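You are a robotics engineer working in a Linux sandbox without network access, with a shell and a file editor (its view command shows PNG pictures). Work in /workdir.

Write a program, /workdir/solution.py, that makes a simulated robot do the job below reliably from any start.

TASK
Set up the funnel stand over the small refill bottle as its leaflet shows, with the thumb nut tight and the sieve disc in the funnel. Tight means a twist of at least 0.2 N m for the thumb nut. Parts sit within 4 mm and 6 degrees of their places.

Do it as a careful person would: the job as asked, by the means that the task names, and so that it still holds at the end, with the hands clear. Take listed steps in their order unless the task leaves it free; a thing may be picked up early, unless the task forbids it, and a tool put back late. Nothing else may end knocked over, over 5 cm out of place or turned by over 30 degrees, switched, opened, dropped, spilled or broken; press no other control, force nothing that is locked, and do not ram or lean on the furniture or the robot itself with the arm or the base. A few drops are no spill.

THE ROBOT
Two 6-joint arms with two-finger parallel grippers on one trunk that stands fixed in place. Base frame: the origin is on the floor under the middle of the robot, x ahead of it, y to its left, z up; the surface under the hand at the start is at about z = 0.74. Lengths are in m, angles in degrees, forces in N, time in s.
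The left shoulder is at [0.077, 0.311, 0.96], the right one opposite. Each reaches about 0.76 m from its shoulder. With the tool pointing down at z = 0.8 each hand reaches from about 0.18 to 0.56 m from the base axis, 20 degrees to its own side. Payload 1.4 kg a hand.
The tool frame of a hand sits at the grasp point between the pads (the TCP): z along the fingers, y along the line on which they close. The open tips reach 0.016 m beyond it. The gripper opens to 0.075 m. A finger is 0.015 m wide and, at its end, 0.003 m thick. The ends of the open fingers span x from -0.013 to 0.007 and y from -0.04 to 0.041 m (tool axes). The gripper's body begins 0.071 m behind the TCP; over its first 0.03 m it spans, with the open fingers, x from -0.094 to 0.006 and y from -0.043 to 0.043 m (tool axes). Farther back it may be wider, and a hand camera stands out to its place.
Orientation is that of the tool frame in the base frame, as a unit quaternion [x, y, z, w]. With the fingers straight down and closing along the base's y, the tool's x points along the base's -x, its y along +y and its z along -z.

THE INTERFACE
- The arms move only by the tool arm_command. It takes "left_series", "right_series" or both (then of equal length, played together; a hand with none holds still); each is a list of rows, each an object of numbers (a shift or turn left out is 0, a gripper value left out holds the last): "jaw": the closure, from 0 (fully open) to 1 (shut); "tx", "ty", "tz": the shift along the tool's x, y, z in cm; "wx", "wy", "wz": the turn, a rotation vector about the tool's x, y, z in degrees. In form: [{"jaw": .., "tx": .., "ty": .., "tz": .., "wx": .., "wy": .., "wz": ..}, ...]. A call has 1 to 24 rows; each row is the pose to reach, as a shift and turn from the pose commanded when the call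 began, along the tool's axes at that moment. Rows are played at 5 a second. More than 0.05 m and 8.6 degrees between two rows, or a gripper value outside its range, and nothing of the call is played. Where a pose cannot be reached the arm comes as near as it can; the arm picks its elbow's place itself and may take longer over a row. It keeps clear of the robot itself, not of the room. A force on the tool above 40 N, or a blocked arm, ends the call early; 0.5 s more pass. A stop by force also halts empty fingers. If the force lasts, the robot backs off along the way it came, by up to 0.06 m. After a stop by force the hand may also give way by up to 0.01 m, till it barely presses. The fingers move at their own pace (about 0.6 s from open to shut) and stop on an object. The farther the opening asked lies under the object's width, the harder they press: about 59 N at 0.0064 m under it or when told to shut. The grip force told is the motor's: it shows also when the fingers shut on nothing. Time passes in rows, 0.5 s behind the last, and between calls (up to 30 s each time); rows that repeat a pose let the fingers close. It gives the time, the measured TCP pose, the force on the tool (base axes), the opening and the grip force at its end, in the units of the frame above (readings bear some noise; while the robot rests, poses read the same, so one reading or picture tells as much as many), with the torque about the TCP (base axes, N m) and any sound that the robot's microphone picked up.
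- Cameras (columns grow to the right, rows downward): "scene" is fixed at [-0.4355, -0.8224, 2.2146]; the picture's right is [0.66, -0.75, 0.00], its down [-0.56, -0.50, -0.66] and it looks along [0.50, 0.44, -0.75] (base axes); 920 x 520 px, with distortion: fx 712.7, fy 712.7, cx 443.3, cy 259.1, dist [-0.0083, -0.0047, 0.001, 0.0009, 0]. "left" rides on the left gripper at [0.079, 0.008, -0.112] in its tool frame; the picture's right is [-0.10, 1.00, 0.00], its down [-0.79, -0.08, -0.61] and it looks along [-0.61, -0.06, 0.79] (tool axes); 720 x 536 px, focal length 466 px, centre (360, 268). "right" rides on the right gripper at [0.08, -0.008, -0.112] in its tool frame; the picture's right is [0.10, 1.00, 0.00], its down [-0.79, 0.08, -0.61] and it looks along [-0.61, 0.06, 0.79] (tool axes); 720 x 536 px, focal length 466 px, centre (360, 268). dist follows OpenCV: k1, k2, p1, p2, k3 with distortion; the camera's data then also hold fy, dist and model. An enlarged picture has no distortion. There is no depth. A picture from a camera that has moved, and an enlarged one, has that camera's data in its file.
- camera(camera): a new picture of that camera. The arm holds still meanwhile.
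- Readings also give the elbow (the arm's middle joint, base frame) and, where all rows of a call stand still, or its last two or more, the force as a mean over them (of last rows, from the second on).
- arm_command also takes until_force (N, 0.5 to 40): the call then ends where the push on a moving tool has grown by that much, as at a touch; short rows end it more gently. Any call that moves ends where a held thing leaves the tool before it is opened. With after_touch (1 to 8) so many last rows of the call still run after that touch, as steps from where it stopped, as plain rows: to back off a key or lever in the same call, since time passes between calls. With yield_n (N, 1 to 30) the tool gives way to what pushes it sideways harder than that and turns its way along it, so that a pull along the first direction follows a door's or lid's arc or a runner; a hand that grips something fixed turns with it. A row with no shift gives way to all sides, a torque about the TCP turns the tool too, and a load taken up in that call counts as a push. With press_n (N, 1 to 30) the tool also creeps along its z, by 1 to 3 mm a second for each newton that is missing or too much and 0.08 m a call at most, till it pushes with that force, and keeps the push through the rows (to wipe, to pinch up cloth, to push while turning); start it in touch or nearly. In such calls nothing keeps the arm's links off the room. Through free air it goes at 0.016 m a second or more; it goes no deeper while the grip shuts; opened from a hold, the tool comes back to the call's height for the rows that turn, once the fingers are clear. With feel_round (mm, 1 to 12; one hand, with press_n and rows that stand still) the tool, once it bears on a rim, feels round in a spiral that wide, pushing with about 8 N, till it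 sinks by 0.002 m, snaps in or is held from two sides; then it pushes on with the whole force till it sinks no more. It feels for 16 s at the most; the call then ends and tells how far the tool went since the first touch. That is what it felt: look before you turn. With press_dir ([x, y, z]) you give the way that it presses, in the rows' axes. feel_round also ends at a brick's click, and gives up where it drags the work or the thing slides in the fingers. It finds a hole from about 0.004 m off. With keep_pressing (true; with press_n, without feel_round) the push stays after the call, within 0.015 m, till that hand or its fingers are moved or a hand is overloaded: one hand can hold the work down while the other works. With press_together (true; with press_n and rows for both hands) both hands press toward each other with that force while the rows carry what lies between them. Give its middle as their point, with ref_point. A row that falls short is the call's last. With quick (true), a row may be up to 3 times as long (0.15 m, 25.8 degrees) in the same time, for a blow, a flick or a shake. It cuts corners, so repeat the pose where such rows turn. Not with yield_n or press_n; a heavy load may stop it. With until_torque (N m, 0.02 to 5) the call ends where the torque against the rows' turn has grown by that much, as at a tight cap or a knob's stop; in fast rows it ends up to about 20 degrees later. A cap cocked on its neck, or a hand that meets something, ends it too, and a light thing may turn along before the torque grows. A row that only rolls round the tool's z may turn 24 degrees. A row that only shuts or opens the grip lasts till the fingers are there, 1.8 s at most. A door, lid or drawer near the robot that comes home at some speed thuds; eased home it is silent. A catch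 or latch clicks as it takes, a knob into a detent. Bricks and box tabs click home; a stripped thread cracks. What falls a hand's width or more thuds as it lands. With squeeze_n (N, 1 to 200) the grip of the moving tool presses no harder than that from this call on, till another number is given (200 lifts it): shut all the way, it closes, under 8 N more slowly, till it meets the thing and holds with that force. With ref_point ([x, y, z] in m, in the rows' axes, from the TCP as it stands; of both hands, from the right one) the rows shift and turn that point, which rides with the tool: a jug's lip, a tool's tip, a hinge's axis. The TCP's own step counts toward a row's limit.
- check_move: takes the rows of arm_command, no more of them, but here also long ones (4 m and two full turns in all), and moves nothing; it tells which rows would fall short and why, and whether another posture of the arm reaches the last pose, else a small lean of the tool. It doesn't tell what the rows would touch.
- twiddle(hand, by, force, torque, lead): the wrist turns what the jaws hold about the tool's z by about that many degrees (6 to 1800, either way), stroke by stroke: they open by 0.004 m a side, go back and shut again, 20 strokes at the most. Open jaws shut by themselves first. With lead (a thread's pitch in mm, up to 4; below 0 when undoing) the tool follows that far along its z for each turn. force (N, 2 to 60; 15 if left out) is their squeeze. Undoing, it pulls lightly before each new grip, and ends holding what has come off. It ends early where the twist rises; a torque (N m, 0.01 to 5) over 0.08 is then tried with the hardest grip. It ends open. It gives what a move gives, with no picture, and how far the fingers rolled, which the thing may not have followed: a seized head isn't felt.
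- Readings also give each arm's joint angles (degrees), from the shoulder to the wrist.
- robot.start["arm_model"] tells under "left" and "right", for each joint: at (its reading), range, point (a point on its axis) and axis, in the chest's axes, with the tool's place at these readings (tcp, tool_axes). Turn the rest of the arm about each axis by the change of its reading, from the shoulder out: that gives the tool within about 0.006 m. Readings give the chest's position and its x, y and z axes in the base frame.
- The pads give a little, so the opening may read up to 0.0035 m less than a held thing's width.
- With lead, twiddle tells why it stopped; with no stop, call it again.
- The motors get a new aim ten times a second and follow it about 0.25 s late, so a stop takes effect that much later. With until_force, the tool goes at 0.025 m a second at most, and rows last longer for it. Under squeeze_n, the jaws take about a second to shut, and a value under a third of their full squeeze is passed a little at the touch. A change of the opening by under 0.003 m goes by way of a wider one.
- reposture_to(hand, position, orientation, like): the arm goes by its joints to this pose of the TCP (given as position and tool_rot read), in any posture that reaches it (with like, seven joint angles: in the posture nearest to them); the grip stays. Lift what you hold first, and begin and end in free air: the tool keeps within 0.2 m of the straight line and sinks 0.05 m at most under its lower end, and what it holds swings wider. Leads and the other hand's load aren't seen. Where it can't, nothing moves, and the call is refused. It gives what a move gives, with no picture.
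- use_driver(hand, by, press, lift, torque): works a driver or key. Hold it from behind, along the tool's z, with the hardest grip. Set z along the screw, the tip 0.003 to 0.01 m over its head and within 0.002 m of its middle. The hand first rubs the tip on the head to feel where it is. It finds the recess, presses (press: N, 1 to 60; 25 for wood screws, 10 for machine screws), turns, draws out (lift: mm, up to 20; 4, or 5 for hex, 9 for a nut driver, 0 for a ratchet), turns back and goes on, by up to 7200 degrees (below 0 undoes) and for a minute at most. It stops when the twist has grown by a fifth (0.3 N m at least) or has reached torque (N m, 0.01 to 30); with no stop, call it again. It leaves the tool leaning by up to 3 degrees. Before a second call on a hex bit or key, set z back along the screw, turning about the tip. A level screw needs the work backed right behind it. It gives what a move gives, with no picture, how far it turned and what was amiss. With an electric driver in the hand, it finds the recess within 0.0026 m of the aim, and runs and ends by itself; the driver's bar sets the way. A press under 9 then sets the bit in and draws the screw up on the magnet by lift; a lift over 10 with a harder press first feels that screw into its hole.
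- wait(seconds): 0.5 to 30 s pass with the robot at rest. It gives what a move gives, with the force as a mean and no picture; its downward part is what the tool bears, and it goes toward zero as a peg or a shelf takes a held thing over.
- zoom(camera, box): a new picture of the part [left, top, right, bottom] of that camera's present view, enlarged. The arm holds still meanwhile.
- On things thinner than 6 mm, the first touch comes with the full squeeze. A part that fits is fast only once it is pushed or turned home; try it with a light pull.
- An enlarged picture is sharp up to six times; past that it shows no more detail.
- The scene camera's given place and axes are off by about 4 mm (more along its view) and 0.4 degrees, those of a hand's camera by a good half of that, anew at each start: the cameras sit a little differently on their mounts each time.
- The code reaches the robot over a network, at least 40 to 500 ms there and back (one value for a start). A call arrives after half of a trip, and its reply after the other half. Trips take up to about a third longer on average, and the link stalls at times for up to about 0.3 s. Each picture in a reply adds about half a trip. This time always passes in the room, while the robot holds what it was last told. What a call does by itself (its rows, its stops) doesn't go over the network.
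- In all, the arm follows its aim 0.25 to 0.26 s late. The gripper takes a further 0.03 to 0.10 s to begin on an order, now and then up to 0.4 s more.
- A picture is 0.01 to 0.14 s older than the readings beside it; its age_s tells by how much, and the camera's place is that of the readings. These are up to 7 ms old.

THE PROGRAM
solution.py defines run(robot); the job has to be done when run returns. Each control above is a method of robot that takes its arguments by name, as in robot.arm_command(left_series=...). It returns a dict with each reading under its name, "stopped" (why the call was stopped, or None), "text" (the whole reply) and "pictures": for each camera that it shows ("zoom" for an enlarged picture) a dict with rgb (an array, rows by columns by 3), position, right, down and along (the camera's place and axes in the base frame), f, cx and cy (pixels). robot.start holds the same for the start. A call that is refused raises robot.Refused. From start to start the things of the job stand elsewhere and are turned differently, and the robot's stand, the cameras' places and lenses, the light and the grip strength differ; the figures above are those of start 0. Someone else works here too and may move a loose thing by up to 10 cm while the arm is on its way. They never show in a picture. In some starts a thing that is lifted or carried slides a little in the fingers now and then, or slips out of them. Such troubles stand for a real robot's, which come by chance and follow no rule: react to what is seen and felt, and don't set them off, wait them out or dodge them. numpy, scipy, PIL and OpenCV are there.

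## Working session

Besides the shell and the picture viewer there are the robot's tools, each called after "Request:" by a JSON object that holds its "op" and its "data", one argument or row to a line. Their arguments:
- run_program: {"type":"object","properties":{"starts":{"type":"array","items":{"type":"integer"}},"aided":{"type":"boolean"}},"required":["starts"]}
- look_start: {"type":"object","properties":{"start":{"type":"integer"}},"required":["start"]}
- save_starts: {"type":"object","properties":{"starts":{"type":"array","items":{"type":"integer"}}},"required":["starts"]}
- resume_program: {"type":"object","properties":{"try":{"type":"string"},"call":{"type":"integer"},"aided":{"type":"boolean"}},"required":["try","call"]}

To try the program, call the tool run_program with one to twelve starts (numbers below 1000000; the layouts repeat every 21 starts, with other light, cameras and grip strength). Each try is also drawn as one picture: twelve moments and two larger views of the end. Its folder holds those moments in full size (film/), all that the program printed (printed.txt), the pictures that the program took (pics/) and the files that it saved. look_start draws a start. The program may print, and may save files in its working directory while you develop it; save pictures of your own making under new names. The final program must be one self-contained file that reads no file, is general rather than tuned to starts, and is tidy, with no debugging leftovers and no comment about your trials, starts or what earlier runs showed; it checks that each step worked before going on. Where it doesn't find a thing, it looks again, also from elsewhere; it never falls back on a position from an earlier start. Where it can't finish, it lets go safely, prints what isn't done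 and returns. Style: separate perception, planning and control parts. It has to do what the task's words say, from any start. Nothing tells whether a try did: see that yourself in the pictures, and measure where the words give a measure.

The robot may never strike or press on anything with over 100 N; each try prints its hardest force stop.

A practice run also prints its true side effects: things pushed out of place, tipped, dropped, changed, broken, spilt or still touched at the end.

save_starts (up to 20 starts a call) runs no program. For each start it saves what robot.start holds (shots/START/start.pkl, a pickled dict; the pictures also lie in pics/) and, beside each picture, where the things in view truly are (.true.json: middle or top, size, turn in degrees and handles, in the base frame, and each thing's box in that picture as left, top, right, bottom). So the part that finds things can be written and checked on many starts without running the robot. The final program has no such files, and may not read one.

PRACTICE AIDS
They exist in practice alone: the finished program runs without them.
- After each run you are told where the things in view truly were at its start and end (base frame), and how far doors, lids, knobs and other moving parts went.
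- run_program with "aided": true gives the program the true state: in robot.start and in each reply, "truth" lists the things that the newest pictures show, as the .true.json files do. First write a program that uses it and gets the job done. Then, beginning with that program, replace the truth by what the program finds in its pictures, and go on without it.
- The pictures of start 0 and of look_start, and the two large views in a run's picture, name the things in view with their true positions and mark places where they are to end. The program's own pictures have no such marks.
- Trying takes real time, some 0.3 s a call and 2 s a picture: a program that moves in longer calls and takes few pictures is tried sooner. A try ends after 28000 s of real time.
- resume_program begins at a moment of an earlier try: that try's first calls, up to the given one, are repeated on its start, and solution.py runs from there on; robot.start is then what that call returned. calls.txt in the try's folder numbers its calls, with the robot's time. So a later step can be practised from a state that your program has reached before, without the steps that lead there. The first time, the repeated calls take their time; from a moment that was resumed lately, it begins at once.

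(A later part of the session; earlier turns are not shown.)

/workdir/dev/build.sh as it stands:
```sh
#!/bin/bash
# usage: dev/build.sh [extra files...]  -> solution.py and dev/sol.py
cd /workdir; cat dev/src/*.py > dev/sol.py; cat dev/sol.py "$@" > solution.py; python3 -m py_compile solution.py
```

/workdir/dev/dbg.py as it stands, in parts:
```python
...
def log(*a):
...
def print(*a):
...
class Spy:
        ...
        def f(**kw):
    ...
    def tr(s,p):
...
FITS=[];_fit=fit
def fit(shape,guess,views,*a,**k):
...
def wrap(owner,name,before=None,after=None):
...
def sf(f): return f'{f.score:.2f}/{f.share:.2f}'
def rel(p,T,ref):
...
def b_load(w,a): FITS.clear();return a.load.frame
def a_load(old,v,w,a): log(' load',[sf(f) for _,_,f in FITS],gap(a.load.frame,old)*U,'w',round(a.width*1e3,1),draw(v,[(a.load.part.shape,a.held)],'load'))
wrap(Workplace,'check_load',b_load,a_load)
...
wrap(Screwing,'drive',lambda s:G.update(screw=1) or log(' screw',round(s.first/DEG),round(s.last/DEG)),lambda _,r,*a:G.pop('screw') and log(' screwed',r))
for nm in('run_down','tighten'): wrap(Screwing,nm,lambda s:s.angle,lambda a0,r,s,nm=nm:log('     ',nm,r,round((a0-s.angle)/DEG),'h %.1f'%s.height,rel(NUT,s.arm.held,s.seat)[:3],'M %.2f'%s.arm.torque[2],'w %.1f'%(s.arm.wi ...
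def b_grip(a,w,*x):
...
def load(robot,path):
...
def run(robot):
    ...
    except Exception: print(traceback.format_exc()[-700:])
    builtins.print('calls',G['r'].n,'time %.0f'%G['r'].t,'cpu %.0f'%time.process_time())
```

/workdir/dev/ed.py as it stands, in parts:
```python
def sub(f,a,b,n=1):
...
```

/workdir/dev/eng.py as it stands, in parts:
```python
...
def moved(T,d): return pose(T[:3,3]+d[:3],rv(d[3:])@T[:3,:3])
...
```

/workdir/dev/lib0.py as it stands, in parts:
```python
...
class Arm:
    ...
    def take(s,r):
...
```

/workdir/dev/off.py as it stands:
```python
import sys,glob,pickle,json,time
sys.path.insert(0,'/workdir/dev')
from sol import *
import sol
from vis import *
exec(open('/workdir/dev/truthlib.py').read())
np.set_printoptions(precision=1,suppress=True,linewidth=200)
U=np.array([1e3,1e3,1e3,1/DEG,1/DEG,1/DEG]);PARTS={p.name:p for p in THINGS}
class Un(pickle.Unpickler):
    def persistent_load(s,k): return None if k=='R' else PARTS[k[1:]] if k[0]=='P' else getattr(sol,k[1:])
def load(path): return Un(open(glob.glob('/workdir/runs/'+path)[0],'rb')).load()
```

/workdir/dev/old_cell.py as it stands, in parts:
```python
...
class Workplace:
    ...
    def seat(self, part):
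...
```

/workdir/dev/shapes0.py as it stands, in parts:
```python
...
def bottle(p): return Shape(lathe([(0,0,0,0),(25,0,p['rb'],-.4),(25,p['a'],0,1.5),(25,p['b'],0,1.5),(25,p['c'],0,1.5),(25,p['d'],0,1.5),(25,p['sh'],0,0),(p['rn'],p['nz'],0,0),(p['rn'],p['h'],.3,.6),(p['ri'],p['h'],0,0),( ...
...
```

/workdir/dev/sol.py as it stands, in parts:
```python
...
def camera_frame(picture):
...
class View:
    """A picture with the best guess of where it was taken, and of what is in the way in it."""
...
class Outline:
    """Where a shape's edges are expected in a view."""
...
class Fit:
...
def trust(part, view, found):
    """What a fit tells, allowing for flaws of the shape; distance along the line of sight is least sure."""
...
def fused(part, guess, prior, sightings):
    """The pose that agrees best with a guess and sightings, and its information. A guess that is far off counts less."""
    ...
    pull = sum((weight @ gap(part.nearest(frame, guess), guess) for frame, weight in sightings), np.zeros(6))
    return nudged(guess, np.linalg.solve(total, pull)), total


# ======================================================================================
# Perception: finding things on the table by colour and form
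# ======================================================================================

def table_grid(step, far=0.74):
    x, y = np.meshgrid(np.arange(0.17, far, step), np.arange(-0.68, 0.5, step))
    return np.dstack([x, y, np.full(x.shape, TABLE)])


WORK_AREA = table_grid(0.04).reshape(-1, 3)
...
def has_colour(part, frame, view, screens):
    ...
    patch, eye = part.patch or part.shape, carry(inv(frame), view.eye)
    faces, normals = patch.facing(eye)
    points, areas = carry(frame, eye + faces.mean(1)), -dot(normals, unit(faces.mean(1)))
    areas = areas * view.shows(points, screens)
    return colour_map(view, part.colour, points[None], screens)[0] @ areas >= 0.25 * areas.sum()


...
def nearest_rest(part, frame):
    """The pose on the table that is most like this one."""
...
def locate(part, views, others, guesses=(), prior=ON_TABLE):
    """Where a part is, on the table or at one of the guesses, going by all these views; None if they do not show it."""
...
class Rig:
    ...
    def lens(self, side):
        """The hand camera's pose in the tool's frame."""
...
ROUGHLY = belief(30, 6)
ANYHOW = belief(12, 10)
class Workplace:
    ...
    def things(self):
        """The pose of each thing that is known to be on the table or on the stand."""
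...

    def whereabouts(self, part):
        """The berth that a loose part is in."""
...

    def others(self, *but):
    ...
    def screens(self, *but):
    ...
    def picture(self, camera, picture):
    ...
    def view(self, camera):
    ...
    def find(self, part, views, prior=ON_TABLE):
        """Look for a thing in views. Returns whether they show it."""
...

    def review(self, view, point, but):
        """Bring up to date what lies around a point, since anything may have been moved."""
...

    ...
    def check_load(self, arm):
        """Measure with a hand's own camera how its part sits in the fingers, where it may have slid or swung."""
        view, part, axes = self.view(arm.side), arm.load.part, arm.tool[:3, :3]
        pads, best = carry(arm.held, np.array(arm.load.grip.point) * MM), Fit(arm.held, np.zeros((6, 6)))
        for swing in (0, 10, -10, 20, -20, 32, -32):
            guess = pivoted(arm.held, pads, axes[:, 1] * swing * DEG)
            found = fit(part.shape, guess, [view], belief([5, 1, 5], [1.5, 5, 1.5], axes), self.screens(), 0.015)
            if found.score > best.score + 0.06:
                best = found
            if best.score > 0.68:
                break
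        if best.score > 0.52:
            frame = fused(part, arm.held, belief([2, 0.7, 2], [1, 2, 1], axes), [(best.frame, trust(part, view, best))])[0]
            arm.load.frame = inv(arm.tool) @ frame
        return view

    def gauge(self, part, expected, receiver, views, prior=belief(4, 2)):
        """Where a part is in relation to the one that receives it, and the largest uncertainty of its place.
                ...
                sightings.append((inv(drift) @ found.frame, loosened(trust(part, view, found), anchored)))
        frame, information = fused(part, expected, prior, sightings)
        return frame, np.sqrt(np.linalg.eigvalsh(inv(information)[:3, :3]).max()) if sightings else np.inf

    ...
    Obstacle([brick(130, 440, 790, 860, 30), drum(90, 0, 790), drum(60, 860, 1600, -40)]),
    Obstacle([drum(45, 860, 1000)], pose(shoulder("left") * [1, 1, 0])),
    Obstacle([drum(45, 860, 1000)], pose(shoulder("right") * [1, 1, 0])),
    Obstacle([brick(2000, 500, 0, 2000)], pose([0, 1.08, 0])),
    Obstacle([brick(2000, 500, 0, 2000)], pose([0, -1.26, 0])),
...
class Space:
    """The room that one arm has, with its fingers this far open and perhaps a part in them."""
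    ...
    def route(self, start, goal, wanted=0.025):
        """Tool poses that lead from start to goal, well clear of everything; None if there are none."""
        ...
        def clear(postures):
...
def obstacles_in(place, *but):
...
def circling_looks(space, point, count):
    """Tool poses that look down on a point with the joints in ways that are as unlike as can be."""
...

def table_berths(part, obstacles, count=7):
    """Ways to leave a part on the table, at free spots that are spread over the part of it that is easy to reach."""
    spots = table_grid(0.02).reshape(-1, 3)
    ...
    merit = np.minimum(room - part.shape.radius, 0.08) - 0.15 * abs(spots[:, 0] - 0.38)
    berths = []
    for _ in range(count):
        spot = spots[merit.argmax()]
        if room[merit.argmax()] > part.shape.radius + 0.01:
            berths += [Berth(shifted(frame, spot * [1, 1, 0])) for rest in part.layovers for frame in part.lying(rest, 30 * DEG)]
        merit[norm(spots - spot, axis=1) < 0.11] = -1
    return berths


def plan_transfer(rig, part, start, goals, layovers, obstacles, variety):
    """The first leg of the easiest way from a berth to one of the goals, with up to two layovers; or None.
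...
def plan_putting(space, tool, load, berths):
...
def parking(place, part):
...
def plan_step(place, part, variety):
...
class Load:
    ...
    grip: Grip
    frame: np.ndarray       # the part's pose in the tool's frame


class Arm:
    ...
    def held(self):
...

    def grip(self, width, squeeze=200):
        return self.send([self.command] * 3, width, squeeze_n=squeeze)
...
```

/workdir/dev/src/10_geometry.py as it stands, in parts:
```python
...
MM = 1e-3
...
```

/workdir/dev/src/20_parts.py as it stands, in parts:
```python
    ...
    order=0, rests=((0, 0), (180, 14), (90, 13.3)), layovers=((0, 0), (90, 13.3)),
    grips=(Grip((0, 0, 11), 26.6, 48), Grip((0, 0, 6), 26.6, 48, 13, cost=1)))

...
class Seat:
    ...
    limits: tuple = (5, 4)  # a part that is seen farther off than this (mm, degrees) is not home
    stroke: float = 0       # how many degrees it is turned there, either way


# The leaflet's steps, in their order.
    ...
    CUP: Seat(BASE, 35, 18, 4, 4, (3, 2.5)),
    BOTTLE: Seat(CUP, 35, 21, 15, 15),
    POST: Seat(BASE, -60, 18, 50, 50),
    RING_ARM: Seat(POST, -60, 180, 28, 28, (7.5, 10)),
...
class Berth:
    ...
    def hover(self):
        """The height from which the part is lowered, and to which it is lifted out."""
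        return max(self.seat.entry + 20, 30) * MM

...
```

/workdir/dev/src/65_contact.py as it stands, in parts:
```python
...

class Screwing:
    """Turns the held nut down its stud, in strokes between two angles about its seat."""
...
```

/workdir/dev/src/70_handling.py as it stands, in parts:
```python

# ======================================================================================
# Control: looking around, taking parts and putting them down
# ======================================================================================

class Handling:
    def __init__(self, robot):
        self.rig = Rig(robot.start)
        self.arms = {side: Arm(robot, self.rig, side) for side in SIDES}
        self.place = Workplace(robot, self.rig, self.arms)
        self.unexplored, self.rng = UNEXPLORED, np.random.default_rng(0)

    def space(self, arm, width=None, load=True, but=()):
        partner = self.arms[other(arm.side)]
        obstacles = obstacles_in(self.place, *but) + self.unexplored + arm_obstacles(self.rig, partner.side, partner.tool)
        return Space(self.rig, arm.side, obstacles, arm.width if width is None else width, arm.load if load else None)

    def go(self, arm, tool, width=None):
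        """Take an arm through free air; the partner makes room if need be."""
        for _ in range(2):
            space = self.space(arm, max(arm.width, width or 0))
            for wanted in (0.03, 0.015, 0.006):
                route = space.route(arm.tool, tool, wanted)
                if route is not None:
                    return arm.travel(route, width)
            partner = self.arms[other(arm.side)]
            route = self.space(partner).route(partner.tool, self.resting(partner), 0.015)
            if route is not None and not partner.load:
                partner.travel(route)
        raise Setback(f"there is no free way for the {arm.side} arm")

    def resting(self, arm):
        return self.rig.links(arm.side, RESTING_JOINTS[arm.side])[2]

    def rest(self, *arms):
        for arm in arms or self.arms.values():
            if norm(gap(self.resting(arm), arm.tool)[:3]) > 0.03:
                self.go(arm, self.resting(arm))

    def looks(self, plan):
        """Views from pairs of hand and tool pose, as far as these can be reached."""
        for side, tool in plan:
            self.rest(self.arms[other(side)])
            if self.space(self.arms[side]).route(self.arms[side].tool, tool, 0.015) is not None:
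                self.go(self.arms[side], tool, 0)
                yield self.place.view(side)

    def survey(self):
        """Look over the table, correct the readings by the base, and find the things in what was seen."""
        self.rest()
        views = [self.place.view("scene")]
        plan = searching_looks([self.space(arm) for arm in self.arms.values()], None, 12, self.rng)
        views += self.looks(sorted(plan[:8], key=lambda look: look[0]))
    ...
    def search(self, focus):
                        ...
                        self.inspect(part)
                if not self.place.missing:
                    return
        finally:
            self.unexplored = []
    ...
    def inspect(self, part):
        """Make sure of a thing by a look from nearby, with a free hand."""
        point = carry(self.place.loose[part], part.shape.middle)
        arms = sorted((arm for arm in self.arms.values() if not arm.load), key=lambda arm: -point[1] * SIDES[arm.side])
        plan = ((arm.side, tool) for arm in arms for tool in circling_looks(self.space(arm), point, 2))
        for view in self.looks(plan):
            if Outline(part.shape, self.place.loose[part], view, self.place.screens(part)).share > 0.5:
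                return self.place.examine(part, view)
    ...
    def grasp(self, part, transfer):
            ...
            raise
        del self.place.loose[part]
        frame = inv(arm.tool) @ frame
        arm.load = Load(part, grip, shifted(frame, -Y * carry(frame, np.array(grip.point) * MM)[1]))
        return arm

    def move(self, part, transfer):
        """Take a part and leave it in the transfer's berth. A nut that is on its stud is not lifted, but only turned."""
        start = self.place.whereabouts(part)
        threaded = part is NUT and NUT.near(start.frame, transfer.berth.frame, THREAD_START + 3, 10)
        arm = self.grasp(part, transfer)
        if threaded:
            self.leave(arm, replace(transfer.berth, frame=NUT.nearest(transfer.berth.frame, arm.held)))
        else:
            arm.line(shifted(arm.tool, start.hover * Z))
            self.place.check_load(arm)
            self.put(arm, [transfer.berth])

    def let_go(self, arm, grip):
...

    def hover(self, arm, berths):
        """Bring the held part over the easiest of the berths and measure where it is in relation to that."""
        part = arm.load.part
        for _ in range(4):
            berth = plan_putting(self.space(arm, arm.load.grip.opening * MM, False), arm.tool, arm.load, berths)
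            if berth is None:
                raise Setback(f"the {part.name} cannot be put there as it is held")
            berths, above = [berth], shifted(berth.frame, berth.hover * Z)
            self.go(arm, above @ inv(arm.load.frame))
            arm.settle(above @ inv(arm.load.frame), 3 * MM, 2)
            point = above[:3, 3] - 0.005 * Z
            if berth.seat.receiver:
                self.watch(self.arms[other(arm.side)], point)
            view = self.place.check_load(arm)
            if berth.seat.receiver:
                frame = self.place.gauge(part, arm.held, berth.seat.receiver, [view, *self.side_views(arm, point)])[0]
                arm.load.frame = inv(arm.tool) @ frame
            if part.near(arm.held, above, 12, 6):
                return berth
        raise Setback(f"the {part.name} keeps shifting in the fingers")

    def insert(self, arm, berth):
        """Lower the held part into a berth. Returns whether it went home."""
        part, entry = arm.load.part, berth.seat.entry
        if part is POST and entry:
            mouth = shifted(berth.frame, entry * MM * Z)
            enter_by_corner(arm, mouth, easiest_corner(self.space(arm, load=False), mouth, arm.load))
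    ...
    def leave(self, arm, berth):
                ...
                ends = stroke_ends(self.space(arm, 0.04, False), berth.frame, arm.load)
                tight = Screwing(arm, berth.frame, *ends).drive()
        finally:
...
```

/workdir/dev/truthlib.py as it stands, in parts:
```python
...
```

```bash
cd /workdir; cp -r dev/src tmp/src_031; cat dev/ed.py; cat > tmp/e1.py <<'E'
import sys;sys.path.insert(0,'dev')
from ed import sub
# --- perception
sub('32','''    faces, normals = patch.facing(eye)
    points,''','''    faces, normals = patch.facing(eye)
    if not len(faces):
        return True
    points,''')
sub('30','''    return nudged(guess, np.linalg.solve(total, pull)), total
''','''    return nudged(guess, np.linalg.solve(total, pull)), total


def agreeing(part, guess, prior, sightings):
    """The sightings without those that contradict the rest; a fit may have caught on the wrong edges."""
    def cost(chosen):
        frame = fused(part, guess, prior, chosen)[0]
        misses = [(gap(part.nearest(seen, frame), frame), weight) for seen, weight in [*chosen, (guess, prior)]]
        return sum(miss @ weight @ miss for miss, weight in misses) + 25 * (len(sightings) - len(chosen))

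    return min((chosen for count in range(len(sightings) + 1) for chosen in itertools.combinations(sightings, count)), key=cost)
''')
sub('40','''        pads, best = carry(arm.held, np.array(arm.load.grip.point) * MM), Fit(arm.held, np.zeros((6, 6)))
        for swing in (0, 10, -10, 20, -20, 32, -32):
            guess = pivoted(arm.held, pads, axes[:, 1] * swing * DEG)
            found = fit(part.shape, guess, [view], belief([5, 1, 5], [1.5, 5, 1.5], axes), self.screens(), 0.015)
            if found.score > best.score + 0.06:
                best = found
            if best.score > 0.68:
                break
        if best.score > 0.52:
            frame = fused(part, arm.held, belief([2, 0.7, 2], [1, 2, 1], axes), [(best.frame, trust(part, view, best))])[0]
            arm.load.frame = inv(arm.tool) @ frame
        return view
''','''        pads = carry(arm.tool, arm.load.grip.depth * MM * Z)

        def best_of(guesses):
            best = None
            for guess in guesses:
                found = fit(part.shape, guess, [view], belief([5, 1, 5], [1.5, 5, 1.5], axes), self.screens(), 0.015)
                if best is None or found.evidence > best[1].evidence + 0.06 * found.length:
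                    best = guess, found
            return best

        top = carry(arm.held, part.shape.faces.reshape(-1, 3))[:, 2].max()
        guess, found = best_of(shifted(arm.held, -slide * Z) for slide in np.arange(0, max(top - pads[2], MM), 0.012))
        if found.score < 0.68:
            guess, found = best_of(pivoted(guess, pads, axes[:, 1] * swing * DEG) for swing in (0, 10, -10, 20, -20, 32, -32))
        if found.score > 0.52:
            frame = fused(part, guess, belief([3, 0.7, 3], [1, 2.5, 1], axes), [(found.frame, trust(part, view, found))])[0]
            arm.load.frame = inv(arm.tool) @ frame
        return view
''')
sub('40','''        frame, information = fused(part, expected, prior, sightings)
''','''        sightings = agreeing(part, expected, prior, sightings)
        frame, information = fused(part, expected, prior, sightings)
''')
sub('50','''    Obstacle([drum(45, 860, 1000)], pose(shoulder("left") * [1, 1, 0])),
    Obstacle([drum(45, 860, 1000)], pose(shoulder("right") * [1, 1, 0])),
''','''    *(Obstacle([drum(75, 860, 1020)], pose(shoulder(side) * [1, 1, 0])) for side in SIDES),
''')
E
python3 tmp/e1.py; dev/build.sh dev/dbg.py; ls runs/031_start6/pics | sed -n '1,200p' | grep -E "^(12|13|14)" | tr '\n' ' '; cat runs/031_start6/pics/125_left.json; ls runs/031_start6/*.pkl
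```

```text
def sub(f,a,b,n=1):
    import glob
    f=glob.glob('/workdir/dev/src/'+f+'*')[0] if f[0].isdigit() else '/workdir/dev/'+f
    s=open(f).read();assert s.count(a)>=1,(f,a);assert n!=1 or s.count(a)==1,('many',f,a);open(f,'w').write(s.replace(a,b))
123_right.json 123_right.png 124_zoom.json 124_zoom.png 125_zoom.json 125_zoom.png 137_right.json 137_right.png 138_zoom.json 138_zoom.png 139_zoom.json 139_zoom.png 144_left.json 144_left.png 146_left.json 146_left.png runs/031_start6/job0.pkl
runs/031_start6/job111.pkl
runs/031_start6/job202.pkl
runs/031_start6/job236.pkl
runs/031_start6/job240.pkl
runs/031_start6/job251.pkl
runs/031_start6/job289.pkl
runs/031_start6/job321.pkl
runs/031_start6/job358.pkl
runs/031_start6/job394.pkl
runs/031_start6/job433.pkl
runs/031_start6/job468.pkl
runs/031_start6/job50.pkl
runs/031_start6/job502.pkl
runs/031_start6/job78.pkl
runs/031_start6/views.pklcat: runs/031_start6/pics/125_left.json: No such file or directory
```

```bash
cd /workdir; ls runs/031_start6/pics | grep png | tr '\n' ' ' | cut -c1-1500; echo; sed -n '122,131p' runs/031_start6/calls.txt | cut -c1-120; cat runs/031_start6/pics/144_left.json | head -c 700
```

```text
000_left.png 000_right.png 000_scene.png 004_scene.png 008_left.png 013_left.png 016_left.png 020_left.png 024_right.png 027_right.png 029_right.png 033_right.png 036_right.png 040_right.png 045_right.png 049_right.png 056_left.png 060_left.png 063_left.png 067_left.png 074_right.png 076_right.png 082_right.png 087_right.png 088_zoom.png 089_zoom.png 100_right.png 101_zoom.png 102_zoom.png 108_right.png 111_right.png 117_right.png 123_right.png 124_zoom.png 125_zoom.png 137_right.png 138_zoom.png 139_zoom.png 144_left.png 146_left.png 155_left.png 161_left.png 162_zoom.png 163_zoom.png 168_left.png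 169_zoom.png 170_zoom.png 175_left.png 176_zoom.png 177_zoom.png 200_left.png 201_zoom.png 202_zoom.png 207_left.png 208_zoom.png 209_zoom.png 214_left.png 215_zoom.png 216_zoom.png 236_left.png 237_zoom.png 238_zoom.png 243_left.png 245_left.png 250_left.png 257_left.png 258_zoom.png 259_zoom.png 275_left.png 279_left.png 282_left.png 284_left.png 290_left.png 294_scene.png 297_left.png 304_right.png 308_right.png 312_left.png 314_left.png 318_right.png 320_right.png 323_right.png 327_right.png 330_left.png 332_left.png 334_scene.png 336_left.png 340_right.png 345_left.png 348_right.png 351_left.png 354_right.png 356_right.png 360_left.png 364_right.png 366_right.png 369_scene.png 371_left.png 375_right.png 379_left.png 384_right.png 389_left.png 393_right.png 395_right.png 399_right.png 402_left.png 405_right.png 407_scene.png 409_left.png 412_left.png 418_right.png 423_right.png

122 318.7 s arm_command
123 320.5 s arm_command
124 322.1 s arm_command
125 322.4 s camera
126 328.4 s arm_command
127 329.4 s arm_command
128 330.4 s arm_command
129 336.0 s arm_command
130 336.3 s camera
131 336.9 s zoom
{"position": [0.5626, 0.2811, 0.932], "right": [0.8159, 0.5647, 0.124], "down": [-0.1273, -0.0338, 0.9913], "along": [0.5641, -0.8245, 0.0442], "f": 466.2, "cx": 360.0, "cy": 268.0, "age_s": 0.112}
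```

```bash
cd /workdir; cat >> dev/off.py <<'E'
def pic(run,name):
    d=json.load(open(f'/workdir/runs/{run}/pics/{name}.json'));d['rgb']=cv2.imread(f'/workdir/runs/{run}/pics/{name}.png')[:,:,::-1].copy();return d
def pics_by_call(run):
    calls=[int(l.split()[0]) for l in open(f'/workdir/runs/{run}/calls.txt') if l.split()[-1] in('camera','zoom')]
    names=[f.split('/')[-1][:-4] for f in sorted(glob.glob(f'/workdir/runs/{run}/pics/*.png'),key=lambda f:int(f.split('/')[-1].split('_')[0]))][3:]
    return dict(zip(calls,names))
def overlay(view,items,screens=()):
    im=np.ascontiguousarray(view.rgb[:,:,::-1])
    for (sh,T),col in zip(items,[(0,255,0),(255,0,255),(255,255,0),(0,255,255)]*5):
        for p in Outline(sh,T,view,list(screens)).pixels: cv2.circle(im,(int(p[0]*8),int(p[1]*8)),7,col,-1,cv2.LINE_AA,3)
    return im
E
cat > tmp/t3.py <<'E'
import sys;sys.path.insert(0,'dev')
from off import *
ims=[]
for run,job,calls in (('031_start6',111,(125,130)),('031_start8',None,None),('031_start10',None,None),('031_start3',None,None),('031_start4',None,None),('031_start13',None,None)):
    if job is None:
        L=open(f'runs/{run}/log.txt').read().split('\n');i=[k for k,l in enumerate(L) if 'TAKE post' in l][-1]
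        job=int(L[i][1:].split()[0]);calls=[int(l[1:].split()[0]) for l in L[i:] if ' load ' in l][:2]
    h,j=load(f'{run}/job{job}.pkl');p=h.place;names=pics_by_call(run)
    part,t=plan_step(p,POST,0);arm=h.arms[t.side];del p.loose[POST]
    for c in calls:
        d=pic(run,names[c]);arm.reading=camera_frame(d)@inv(h.rig.mounts[t.side]);arm.width=.0153
        arm.load=Load(POST,t.grip,inv(t.hold));old=arm.held
        p.view=lambda side:p.picture(side,d)
        t0=time.time();v=p.check_load(arm);print(run,c,gap(arm.held,old)*U,round(time.time()-t0,1))
        ims.append(overlay(v,[(POST.shape,arm.held)]))
mosaic(ims,4,(450,335),'tmp/a.png')
E
python3 tmp/t3.py
```

```text
031_start6 125 [ -0.3   2.6 -35.8  -1.7  -1.5  -0.5] 0.3
031_start6 130 [ -1.9   0.9 -35.1   0.2  -2.8  -0.4] 0.3
031_start8 139 [-1.4 -0.9 -0.9 -0.2  0.5  0. ] 0.3
031_start8 142 [-0.4 -0.5  0.6 -0.1 -0.  -0. ] 0.3
031_start10 129 [-1.5 -0.3  0.5 -0.   0.2  0.1] 0.2
031_start10 133 [-0.7 -0.5  1.  -0.  -0.3  0.1] 0.2
031_start3 156 [ 0.1 -0.4 -0.3 -0.1 -0.5  0.1] 0.3
031_start3 163 [ 0.2 -0.5 -0.2 -0.1 -0.4  0.1] 0.3
031_start4 129 [-0.5 -0.5 -0.8  0.7 -1.3  0.1] 0.3
031_start4 135 [-0.6  0.  -0.4 -0.6 -0.5  0.2] 0.3
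031_start13 129 [-1.3  0.2  1.3 -0.5 -0.8 -0.3] 0.3
031_start13 133 [-1.6  1.3 -7.   0.2  0.2 -0.2] 0.3
```

View /workdir/tmp/a.png

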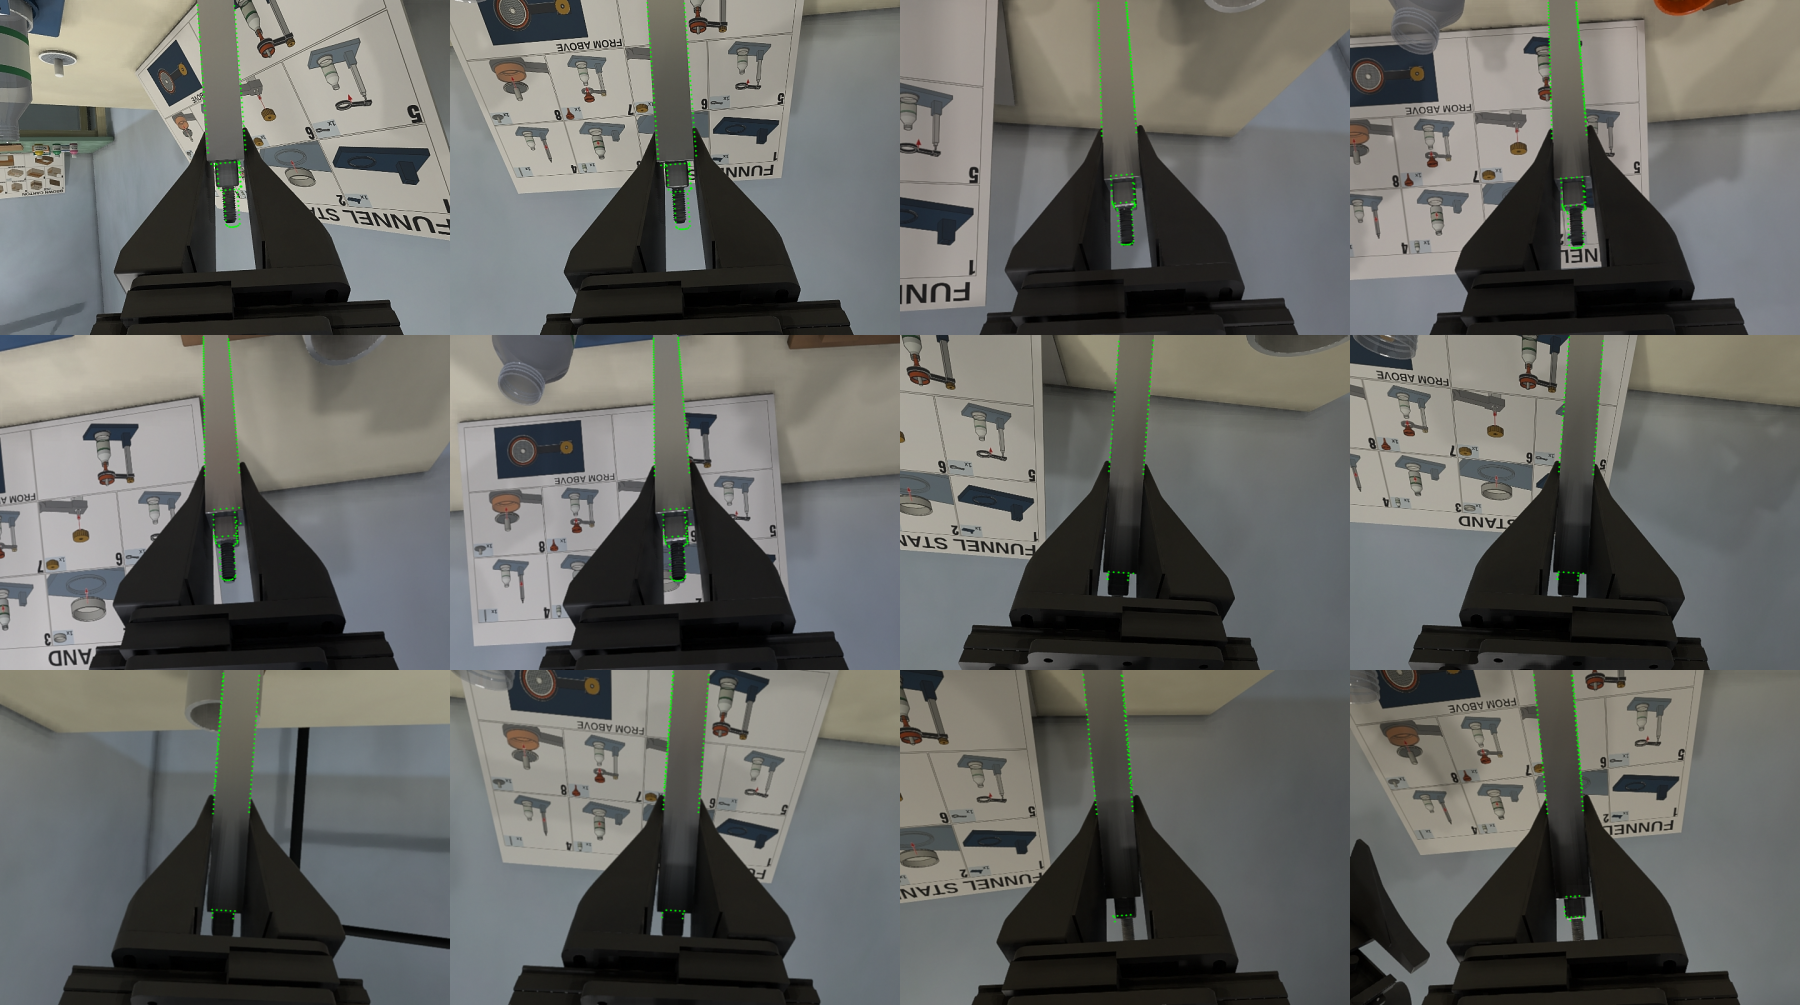

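```bash
cd /workdir; cat > tmp/e2.py <<'E'
import sys;sys.path.insert(0,'dev')
from ed import sub
# --- kit
sub('20','''    stroke: float = 0       # how many degrees it is turned there, either way
''','''    stroke: float = 0       # how many degrees it is turned there, either way
    spare: float = 20       # the gap that is kept over the receiver; a long part may slide down in the fingers
''')
sub('20','BOTTLE: Seat(CUP, 35, 21, 15, 15),','BOTTLE: Seat(CUP, 35, 21, 15, 15, spare=30),')
sub('20','POST: Seat(BASE, -60, 18, 50, 50),','POST: Seat(BASE, -60, 18, 50, 50, spare=42),')
sub('20','max(self.seat.entry + 20, 30) * MM','max(self.seat.entry + self.seat.spare, 30) * MM')
sub('20','grips=(Grip((0, 0, 11), 26.6, 48),','grips=(Grip((0, 0, 12), 26.6, 48),')
# --- workplace
sub('40','''    def whereabouts(self, part):''','''    def current(self, berths):
        """These berths as things stand now, for the base or the holder may have been moved."""
        return [self.berth(berth.seat) if berth.seat.receiver else berth for berth in berths
                if berth.seat.receiver in (None, *self.things)]

    def unmount(self, part, frame=None):
        """Count a part as loose again, by default just where it is."""
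        self.loose[part] = self.things[part] if frame is None else frame
        self.mounted.remove(part)

    def whereabouts(self, part):''')
sub('40','''    def review(self, view, point, but):''','''    def find_receiver(self, part, views):
        """Look anew for the holder or the base, when a part that is to receive another is not where it was."""
        if part is HOLDER:
            if not self.find(HOLDER, views):
                del self.loose[HOLDER]
            return
        frame = locate(BASE, views, self.loose, [self.rig.base], ROUGHLY)
        if frame is not None and not BASE.near(frame, self.rig.base, 6, 2):
            self.rig.base = nearest_rest(BASE, frame)

    def audit(self, views):
        """Unmount the parts that the views show to be out of their places. Returns those that they show nowhere."""
        unseen = []
        for part in list(self.mounted):
            home, screens = self.things[part], self.screens(part)
            fits = [fit(part.shape, home, [view], belief(3, 2), screens, 0.008) for view in views]
            scores = [found.score for found in fits if found.share > 0.3]
            if scores and max(scores) < 0.48:
                frame = locate(part, views, self.others(part), [home], ANYHOW)
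                if frame is None:
                    unseen.append(part)
                elif not part.near(frame, home, 12, 12):
                    self.unmount(part, frame)
        return unseen

    def review(self, view, point, but):''')
# --- planning
sub('55','''def table_berths(part, obstacles, count=7):
    """Ways to leave a part on the table, at free spots that are spread over the part of it that is easy to reach."""''',
'''def table_berths(part, obstacles):
    """Ways to leave a part on the table, at free spots within easy reach: on the left, in the middle and on the right."""''')
sub('55','''    berths = []
    for _ in range(count):
        spot = spots[merit.argmax()]
        if room[merit.argmax()] > part.shape.radius + 0.01:
            berths += [Berth(shifted(frame, spot * [1, 1, 0])) for rest in part.layovers for frame in part.lying(rest, 30 * DEG)]
        merit[norm(spots - spot, axis=1) < 0.11] = -1
    return berths
''','''    free, berths = room > part.shape.radius + 0.01, []
    for y in (0, 0.2, -0.25) * 3:
        if free.any():
            spot = spots[free][(merit - 0.3 * abs(spots[:, 1] - y))[free].argmax()]
            berths += [Berth(shifted(frame, spot * [1, 1, 0])) for rest in part.layovers for frame in part.lying(rest, 30 * DEG)]
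            free &= norm(spots - spot, axis=1) > 0.1
    return berths
''')
# --- control
sub('60','''    frame: np.ndarray       # the part's pose in the tool's frame
''','''    frame: np.ndarray       # the part's pose in the tool's frame
    origin: Berth           # where it was taken
''')
sub('60','''    def grip(self, width, squeeze=200):''','''    def take(self, part, grip, origin):
        """Note that the fingers have shut on a part, which centres it between them."""
        frame = inv(self.tool) @ origin.frame
        self.load = Load(part, grip, shifted(frame, -Y * carry(frame, np.array(grip.point) * MM)[1]), origin)

    def grip(self, width, squeeze=200):''')
s=open('dev/src/65_contact.py').read()
s=s[:s.index('class Screwing')]+'''def twist(arm, point, angle):
    """Turn what the hand holds about an upright axis, a degree at a time, until it has followed by an angle."""
    start = arm.tool
    for step in np.arange(1, 16) * np.sign(angle) * DEG:
        arm.follow([pivoted(start, point, step * Z)] * 2)
        if gap(arm.tool, start)[5] / angle > 1 or abs(arm.torque[2]) > 2 * TIGHT:
            return


class Screwing:
    """Turns the held nut down its stud, in strokes between two angles about its seat.

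    The hand's camera measures each new grip, since fingers that reach too low would drag the ring arm round.
    """

    def __init__(self, arm, place, seat, first, last):
        self.arm, self.place, self.axis, self.first, self.last = arm, place, seat, first, last
        self.grip, frame = arm.load.grip, arm.load.frame
        self.hold = inv(shifted(frame, self.grip.depth * MM * Z - carry(frame, np.array(self.grip.point) * MM)))
        self.measure()

    @property
    def angle(self):
        return gap(self.arm.tool @ inv(self.hold), self.axis)[5]

    def measure(self):
        self.place.check_load(self.arm)
        self.axis = pose(self.arm.held[:3, 3], self.axis[:3, :3])
        self.taken = inv(self.axis @ spin(self.angle)) @ self.arm.tool

    def arc(self, end, step):
        """The nut's poses from the present angle to another."""
        return self.axis @ spin(np.linspace(self.angle, end, int(abs(end - self.angle) / step) + 2)[1:])

    def run_down(self):
        """A brisk stroke. Returns whether the nut has met resistance."""
        return bool(self.arm.follow(self.arc(self.last, 7 * DEG) @ self.taken, push=-1.0 * Z, until_torque=SNUG))

    def tighten(self):
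        """A stroke in small steps, with the twist read after each. Returns whether the nut is tight."""
        for tool in self.arc(self.last, 5 * DEG) @ self.taken:
            self.arm.follow([tool] * 2, push=-1.0 * Z)
            if self.arm.torque[2] > TIGHT:
                return True
        return False

    def regrip(self):
        """Let go of the nut, swing back and take it again; lower, if the fingers miss it."""
        arm = self.arm
        arm.follow([arm.tool])
        arm.load = None
        for _ in range(3):
            arm.grip(0.042)
            nuts = self.arc(self.first, 8 * DEG)
            arm.follow(nuts @ self.hold)
            arm.settle(nuts[-1] @ self.hold, 1.5 * MM, 3)
            arm.grip(0)
            if self.grip.fits(arm.width):
                arm.take(NUT, self.grip, Berth(nuts[-1]))
                return self.measure()
            self.axis = shifted(self.axis, -2 * MM * Z)
        raise Setback("the fingers keep missing the thumb nut")

    def drive(self):
        """Returns whether the nut came tight. That must show in two grips, since a finger might have met something."""
        proofs = 0
        for _ in range(int((THREAD_START / PITCH + 4) * 2 * np.pi / (self.first - self.last))):
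            proofs = proofs + 1 if (proofs or self.run_down()) and self.tighten() else 0
            if proofs == 2:
                return True
            self.regrip()
        return False
'''
open('dev/src/65_contact.py','w').write(s)
# --- handling
sub('70','''            if self.space(self.arms[side]).route(self.arms[side].tool, tool, 0.015) is not None:
                self.go(self.arms[side], tool, 0)
                yield self.place.view(side)
''','''            if self.space(self.arms[side]).route(self.arms[side].tool, tool, 0.015) is not None:
                self.go(self.arms[side], tool, 0)
                yield self.place.view(side)

    def looks_at(self, point, count):
        """Views of a point from above, up to count with each free hand, the nearer one first."""
        arms = sorted((arm for arm in self.arms.values() if not arm.load), key=lambda arm: -point[1] * SIDES[arm.side])
        return self.looks((arm.side, tool) for arm in arms for tool in circling_looks(self.space(arm), point, count))
''')
sub('70','''        point = carry(self.place.loose[part], part.shape.middle)
        arms = sorted((arm for arm in self.arms.values() if not arm.load), key=lambda arm: -point[1] * SIDES[arm.side])
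        plan = ((arm.side, tool) for arm in arms for tool in circling_looks(self.space(arm), point, 2))
        for view in self.looks(plan):
''','''        for view in self.looks_at(carry(self.place.loose[part], part.shape.middle), 2):
''')
sub('70','''                if not self.place.missing:
                    return
''','''                if not self.place.missing:
                    return self.place.audit(views)
''')
sub('70','''        del self.place.loose[part]
        frame = inv(arm.tool) @ frame
        arm.load = Load(part, grip, shifted(frame, -Y * carry(frame, np.array(grip.point) * MM)[1]))
        return arm
''','''        arm.take(part, grip, replace(self.place.whereabouts(part), frame=frame))
        del self.place.loose[part]
        return arm

    def lift(self, arm):
        """Raise the part in a hand until it is seen to be well clear of where it was."""
        origin = arm.load.origin
        for _ in range(3):
            missing = origin.hover - height_over(arm, origin.frame) * MM
            if missing > 0.008:
                arm.line(shifted(arm.tool, missing * Z))
                self.place.check_load(arm)
''')
sub('70','''        start = self.place.whereabouts(part)
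        threaded = part is NUT and NUT.near(start.frame, transfer.berth.frame, THREAD_START + 3, 10)
        arm = self.grasp(part, transfer)
        if threaded:
            self.leave(arm, replace(transfer.berth, frame=NUT.nearest(transfer.berth.frame, arm.held)))
        else:
            arm.line(shifted(arm.tool, start.hover * Z))
            self.place.check_load(arm)
            self.put(arm, [transfer.berth])
''','''        arm, stud = self.grasp(part, transfer), self.place.berth(STAND_SEATS[NUT])
        if part is NUT and NUT.near(arm.held, stud.frame, THREAD_START + 4, 10):
            self.leave(arm, replace(stud, frame=NUT.nearest(stud.frame, arm.held)))
        else:
            self.lift(arm)
            self.put(arm, [transfer.berth])
''')
s=open('dev/src/70_handling.py').read()
a,b=s.index('    def hover(self'),s.index('    def insert(self')
s=s[:a]+'''    def hover(self, arm, berths):
        """Bring the held part over the easiest of the berths and measure where it is in relation to that."""
        place, part = self.place, arm.load.part
        for _ in range(4):
            space = Space(self.rig, arm.side, obstacles_in(place), arm.load.grip.opening * MM)
            berth = plan_putting(space, arm.tool, arm.load, place.current(berths))
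            if berth is None:
                raise Setback(f"the {part.name} cannot be put there as it is held")
            berths, receiver, above = [berth], berth.seat.receiver, shifted(berth.frame, berth.hover * Z)
            self.go(arm, above @ inv(arm.load.frame))
            arm.settle(above @ inv(arm.load.frame), 3 * MM, 2)
            point = shifted(above, -berth.seat.spare / 3 * MM * Z)[:3, 3]
            if receiver:
                self.watch(self.arms[other(arm.side)], point)
            view = place.check_load(arm)
            if receiver:
                frame, doubt = place.gauge(part, arm.held, receiver, [view, *self.side_views(arm, point)])
                if np.isinf(doubt):
                    place.find_receiver(receiver, [view, place.view(other(arm.side)), place.view("scene")])
                    continue
                arm.load.frame = inv(arm.tool) @ frame
            if part.near(arm.held, above, 12, 6):
                return berth
        raise Setback(f"the {part.name} could not be lined up with its place")

'''+s[b:]
s=s.replace("Screwing(arm, berth.frame, *ends)","Screwing(arm, self.place, berth.frame, *ends)")
s+='''
    def ring_pose(self):
        """The mounted ring arm's pose in relation to the base, by a look from above."""
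        home = self.place.things[RING_ARM]
        for view in self.looks_at(carry(home, [0.06, 0, -0.06]), 3):
            frame, doubt = self.place.gauge(RING_ARM, home, BASE, [view], belief(3, [2, 2, 5]))
            if np.isfinite(doubt) and Outline(RING_ARM.shape, frame, view, self.place.screens(RING_ARM)).share > 0.6:
                return frame
        raise Setback("the ring arm does not show well from above")

    def align_ring(self):
        """Returns whether the ring is over the bottle. If not, its arm is turned back, and the nut is due again."""
        place, home, frame = self.place, self.place.things[RING_ARM], self.ring_pose()
        skew = gap(frame, home)[5]
        if abs(skew) < MOST_SKEW:
            return True
        transfer = plan_transfer(self.rig, RING_ARM, Berth(frame), [Berth(home)], [], obstacles_in(place, RING_ARM), 0)
        if transfer is None:
            raise Setback("there is no way to turn the ring arm straight")
        place.unmount(RING_ARM, frame)
        try:
            arm = self.grasp(RING_ARM, transfer)
            place.unmount(NUT)
            try:
                twist(arm, home[:3, 3], -skew - np.sign(skew) * POST_PLAY)
            finally:
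                place.loose[RING_ARM] = home
                self.let_go(arm, transfer.grip)
        finally:
            place.loose.pop(RING_ARM, None)
            place.mounted.append(RING_ARM)
        return False

    def check_stand(self):
        """Look the stand over from two sides. Returns the parts that show neither in their places nor elsewhere."""
        views = list(self.looks_at(carry(self.rig.base, [0, 0, 0.12]), 1))
        self.rest()
        return self.place.audit([*views, self.place.view("scene")])
'''
s=s.replace('''class Handling:
''','''MOST_SKEW = 1.3 * DEG       # of the ring arm, which has play on the post; the ring moves 1.7 mm with each degree
POST_PLAY = 2.2 * DEG       # how far the post turns in its socket, to spring back when it is let go


class Handling:
''')
open('dev/src/70_handling.py','w').write(s)
open('dev/src/80_job.py','w').write('''

# ======================================================================================
# The job
# ======================================================================================

MOST_MOVES, MOST_SETBACKS, MOST_ALIGNMENTS = 70, 10, 3


class Job:
    def __init__(self, robot):
        self.handling = Handling(robot)
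        self.place, self.arms = self.handling.place, self.handling.arms.values()
        self.last_place, self.sought = None, set()
        self.setbacks, self.alignments, self.straight, self.checked = 0, 0, False, False

    @property
    def undone(self):
        return [part for part in STAND_SEATS if part not in self.place.mounted]

    def park_loads(self):
        for arm in self.arms:
            if arm.load:
                self.handling.put(arm, [*sum(parking(self.place, arm.load.part), []), arm.load.origin])

    def mount(self, part):
        """Move a part onto the stand, or a step of the way; or else move aside what hinders that."""
        part, transfer = plan_step(self.place, part, 0.4 * max(0, self.setbacks - 1))
        self.last_place = self.place.loose[part][:3, 3]
        if transfer is None:
            del self.place.loose[part]
            raise Setback(f"there is no way to take the {part.name}")
        self.handling.move(part, transfer)

    def move(self):
        """Do the next thing that brings the job on."""
        missing = set(self.place.missing)
        self.sought &= missing
        if self.handling.unexplored:
            self.handling.survey()
        elif not self.undone:
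            for part in self.handling.check_stand():
                print(f"The {part.name} does not show in its place.")
            self.checked = not self.undone
        elif missing - self.sought or self.undone[0] in missing:
            self.sought = missing
            self.handling.search(self.last_place)
        elif any(arm.load for arm in self.arms):
            self.park_loads()
        elif self.undone[0] is FUNNEL and not self.straight and self.alignments < MOST_ALIGNMENTS:
            self.alignments += 1
            self.straight = self.handling.align_ring()
        else:
            self.mount(self.undone[0])

    def attempt(self, step):
        try:
            step()
        except Exception as trouble:
            print(f"Setback: {trouble}.")
            self.setbacks += 1

    def do(self):
        for _ in range(MOST_MOVES):
            left = len(self.undone)
            if self.checked or self.setbacks == MOST_SETBACKS:
                break
            self.attempt(self.move)
            if len(self.undone) < left:
                self.setbacks = 0
        for step in (self.park_loads, self.park_loads, self.handling.rest):
            self.attempt(step)


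def run(robot):
    job = Job(robot)
    job.do()
    if job.undone:
        print("Not in place: " + ", ".join(part.name for part in job.undone) + ".")
    else:
        print("The funnel stand is set up.")
''')
# --- debugging
s=open('dev/dbg.py').read()
a=s.index("for nm in('run_down','tighten')");b=s.index('\n',a)
s=s[:a]+'''def a_stroke(nm):
    def f(a0,r,s):
        t=G['r'].truth
        log('     ',nm,r,round((a0-s.angle)/DEG),'axis',(s.axis[:3,3]*1e3).round(1),'hand',rel(NUT,s.arm.tool@inv(s.taken),s.axis)[:3],'grip',((s.taken[:3,3]-s.hold[:3,3])*1e3).round(1),'M %.2f'%s.arm.torque[2],'w %.1f'%(s.arm.width*1e3),*(['N',t['nut']['centre'][2],t['nut']['yaw'],'A',t['arm']['yaw'],t['arm']['tilt'],'P',t['post']['yaw']] if 'nut' in t else []))
    return f
for nm in('run_down','tighten'): wrap(Screwing,nm,lambda s:s.angle,a_stroke(nm))
wrap(Handling,'ring_pose',None,lambda _,r,h:log(' ring',gap(r,h.place.things[RING_ARM])*U,G['r'].tr(RING_ARM),G['r'].tr(POST)))
wrap(Handling,'align_ring',lambda h:G.update(part='arm'))
wrap(globals(),'twist',lambda a,p,an:a.tool,lambda t,r,a,p,an:log(' twist',round(an/DEG,1),gap(a.tool,t)*U,'M',a.torque[2],G['r'].tr(RING_ARM),G['r'].tr(POST),G['r'].tr(NUT)))
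wrap(Workplace,'audit',lambda w,v:(FITS.clear(),list(w.mounted))[1],lambda m,r,w,v:log(' audit',len(v),[p.name for p in r],[p.name for p in m if p not in w.mounted],[sf(f) for _,_,f in FITS][:21]))
wrap(globals(),'agreeing',None,lambda _,r,p,g,pr,s:len(r)<len(s) and log('     dropped',[i for i,x in enumerate(s) if not any(x is y for y in r)],'of',len(s)))
JOINTS=[]
wrap(Arm,'send',lambda a,c,*x,**k:[a.reading,a.command,*c],lambda c,r,a,*x,**k:JOINTS.append((G['r'].n,a.side,bool(a.load),r,np.array(c),a.reading)))
def b_attempt(job,step):
    def traced():
        try: step()
        except Setback: raise
        except Exception: print(traceback.format_exc()[-600:]);raise
    return traced
_attempt=Job.attempt;Job.attempt=lambda job,step:_attempt(job,b_attempt(job,step))'''+s[b:]
s=s.replace("    builtins.print('calls'","    pickle.dump(JOINTS,open('joints.pkl','wb'));log('cwd',os.getcwd())\n    builtins.print('calls'")
s=s.replace("def a_load(old,v,w,a): log(","def a_load(old,v,w,a): log(").replace("def a_load(old,v,w,a): log(' load'","def a_load(old,v,w,a): (G.get('screw') and FITS[-1][2].score>.7) or log(' load'")
open('dev/dbg.py','w').write(s)
E
python3 tmp/e2.py; dev/build.sh dev/dbg.py; cat > tmp/t4.py <<'E'
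import sys;sys.path.insert(0,'dev')
from off import *
# planned looks for the ring check and final check, and hover reach with the larger spare
for s in (3,4,8,10,11,13,14,15,17):
    f=sorted(glob.glob(f'runs/031_start{s}/job*.pkl'),key=lambda f:int(f.split('job')[-1][:-4]))
    for g in f:
        h,j=load(g[5:])
        if NUT in h.place.mounted: break
    p=h.place;home=p.things[RING_ARM];out=[]
    for pt,n in ((carry(home,[.06,0,-.06]),3),(carry(h.rig.base,[0,0,.12]),1)):
      for side in SIDES:
        arm=h.arms[side];sp=Space(h.rig,side,obstacles_in(p),0);v=pickle.loads(pickle.dumps(V0)) if 0 else None
        for t in circling_looks(sp,pt,n):
            v=View(side,dict(position=[0,0,0],right=X,down=Y,along=Z,f=466,cx=360,cy=268,rgb=np.zeros((536,720,3))));v.frame=t@h.rig.lens(side);v.screens=[(hand_shape(0),t)]
            out.append(f'{side[0]} {Outline(RING_ARM.shape,home,v,p.screens(RING_ARM)).share:.2f}/{Outline(BASE.shape,h.rig.base,v,p.screens(BASE)).share:.2f} e{np.arcsin(unit(v.eye-pt)[2])/DEG:.0f}')
      out.append('|')
    print(s,*out)
E
python3 tmp/t4.py
```

```text
3 r 0.78/0.67 e41 r 0.72/0.62 e60 r 0.58/0.43 e41 | r 0.78/0.67 e41 |
4 l 0.83/0.63 e60 l 0.87/0.62 e63 l 0.63/0.56 e43 r 0.87/0.61 e41 r 0.87/0.71 e63 r 0.60/0.49 e41 | l 0.83/0.63 e60 r 0.87/0.61 e41 |
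8 l 0.86/0.65 e41 l 0.83/0.67 e63 l 0.62/0.40 e41 r 0.83/0.70 e41 r 0.84/0.62 e60 r 0.65/0.51 e41 | l 0.86/0.65 e41 r 0.83/0.70 e41 |
10 l 0.87/0.61 e60 l 0.85/0.64 e60 l 0.74/0.46 e41 r 0.84/0.66 e41 r 0.84/0.69 e63 r 0.54/0.38 e41 | l 0.87/0.61 e60 r 0.84/0.66 e41 |
11 l 0.86/0.63 e61 l 0.86/0.71 e63 l 0.64/0.40 e41 r 0.84/0.70 e41 r 0.88/0.70 e63 r 0.68/0.51 e41 | l 0.86/0.63 e61 r 0.84/0.70 e41 |
13 l 0.83/0.65 e60 l 0.59/0.35 e43 l 0.79/0.59 e41 r 0.85/0.66 e41 r 0.69/0.65 e63 r 0.68/0.62 e41 | l 0.83/0.65 e60 r 0.85/0.66 e41 |
14 l 0.87/0.60 e61 l 0.83/0.66 e63 l 0.85/0.44 e43 r 0.87/0.66 e60 r 0.87/0.71 e63 r 0.91/0.55 e43 | l 0.87/0.60 e61 r 0.87/0.66 e60 |
15 l 0.87/0.69 e41 l 0.83/0.66 e63 l 0.82/0.60 e59 r 0.83/0.70 e41 r 0.84/0.62 e60 r 0.65/0.51 e41 | l 0.87/0.69 e41 r 0.83/0.70 e41 |
17 l 0.87/0.64 e41 l 0.84/0.67 e63 l 0.63/0.40 e41 r 0.87/0.64 e61 r 0.84/0.61 e61 r 0.60/0.51 e40 | l 0.87/0.64 e41 r 0.87/0.64 e61 |
```

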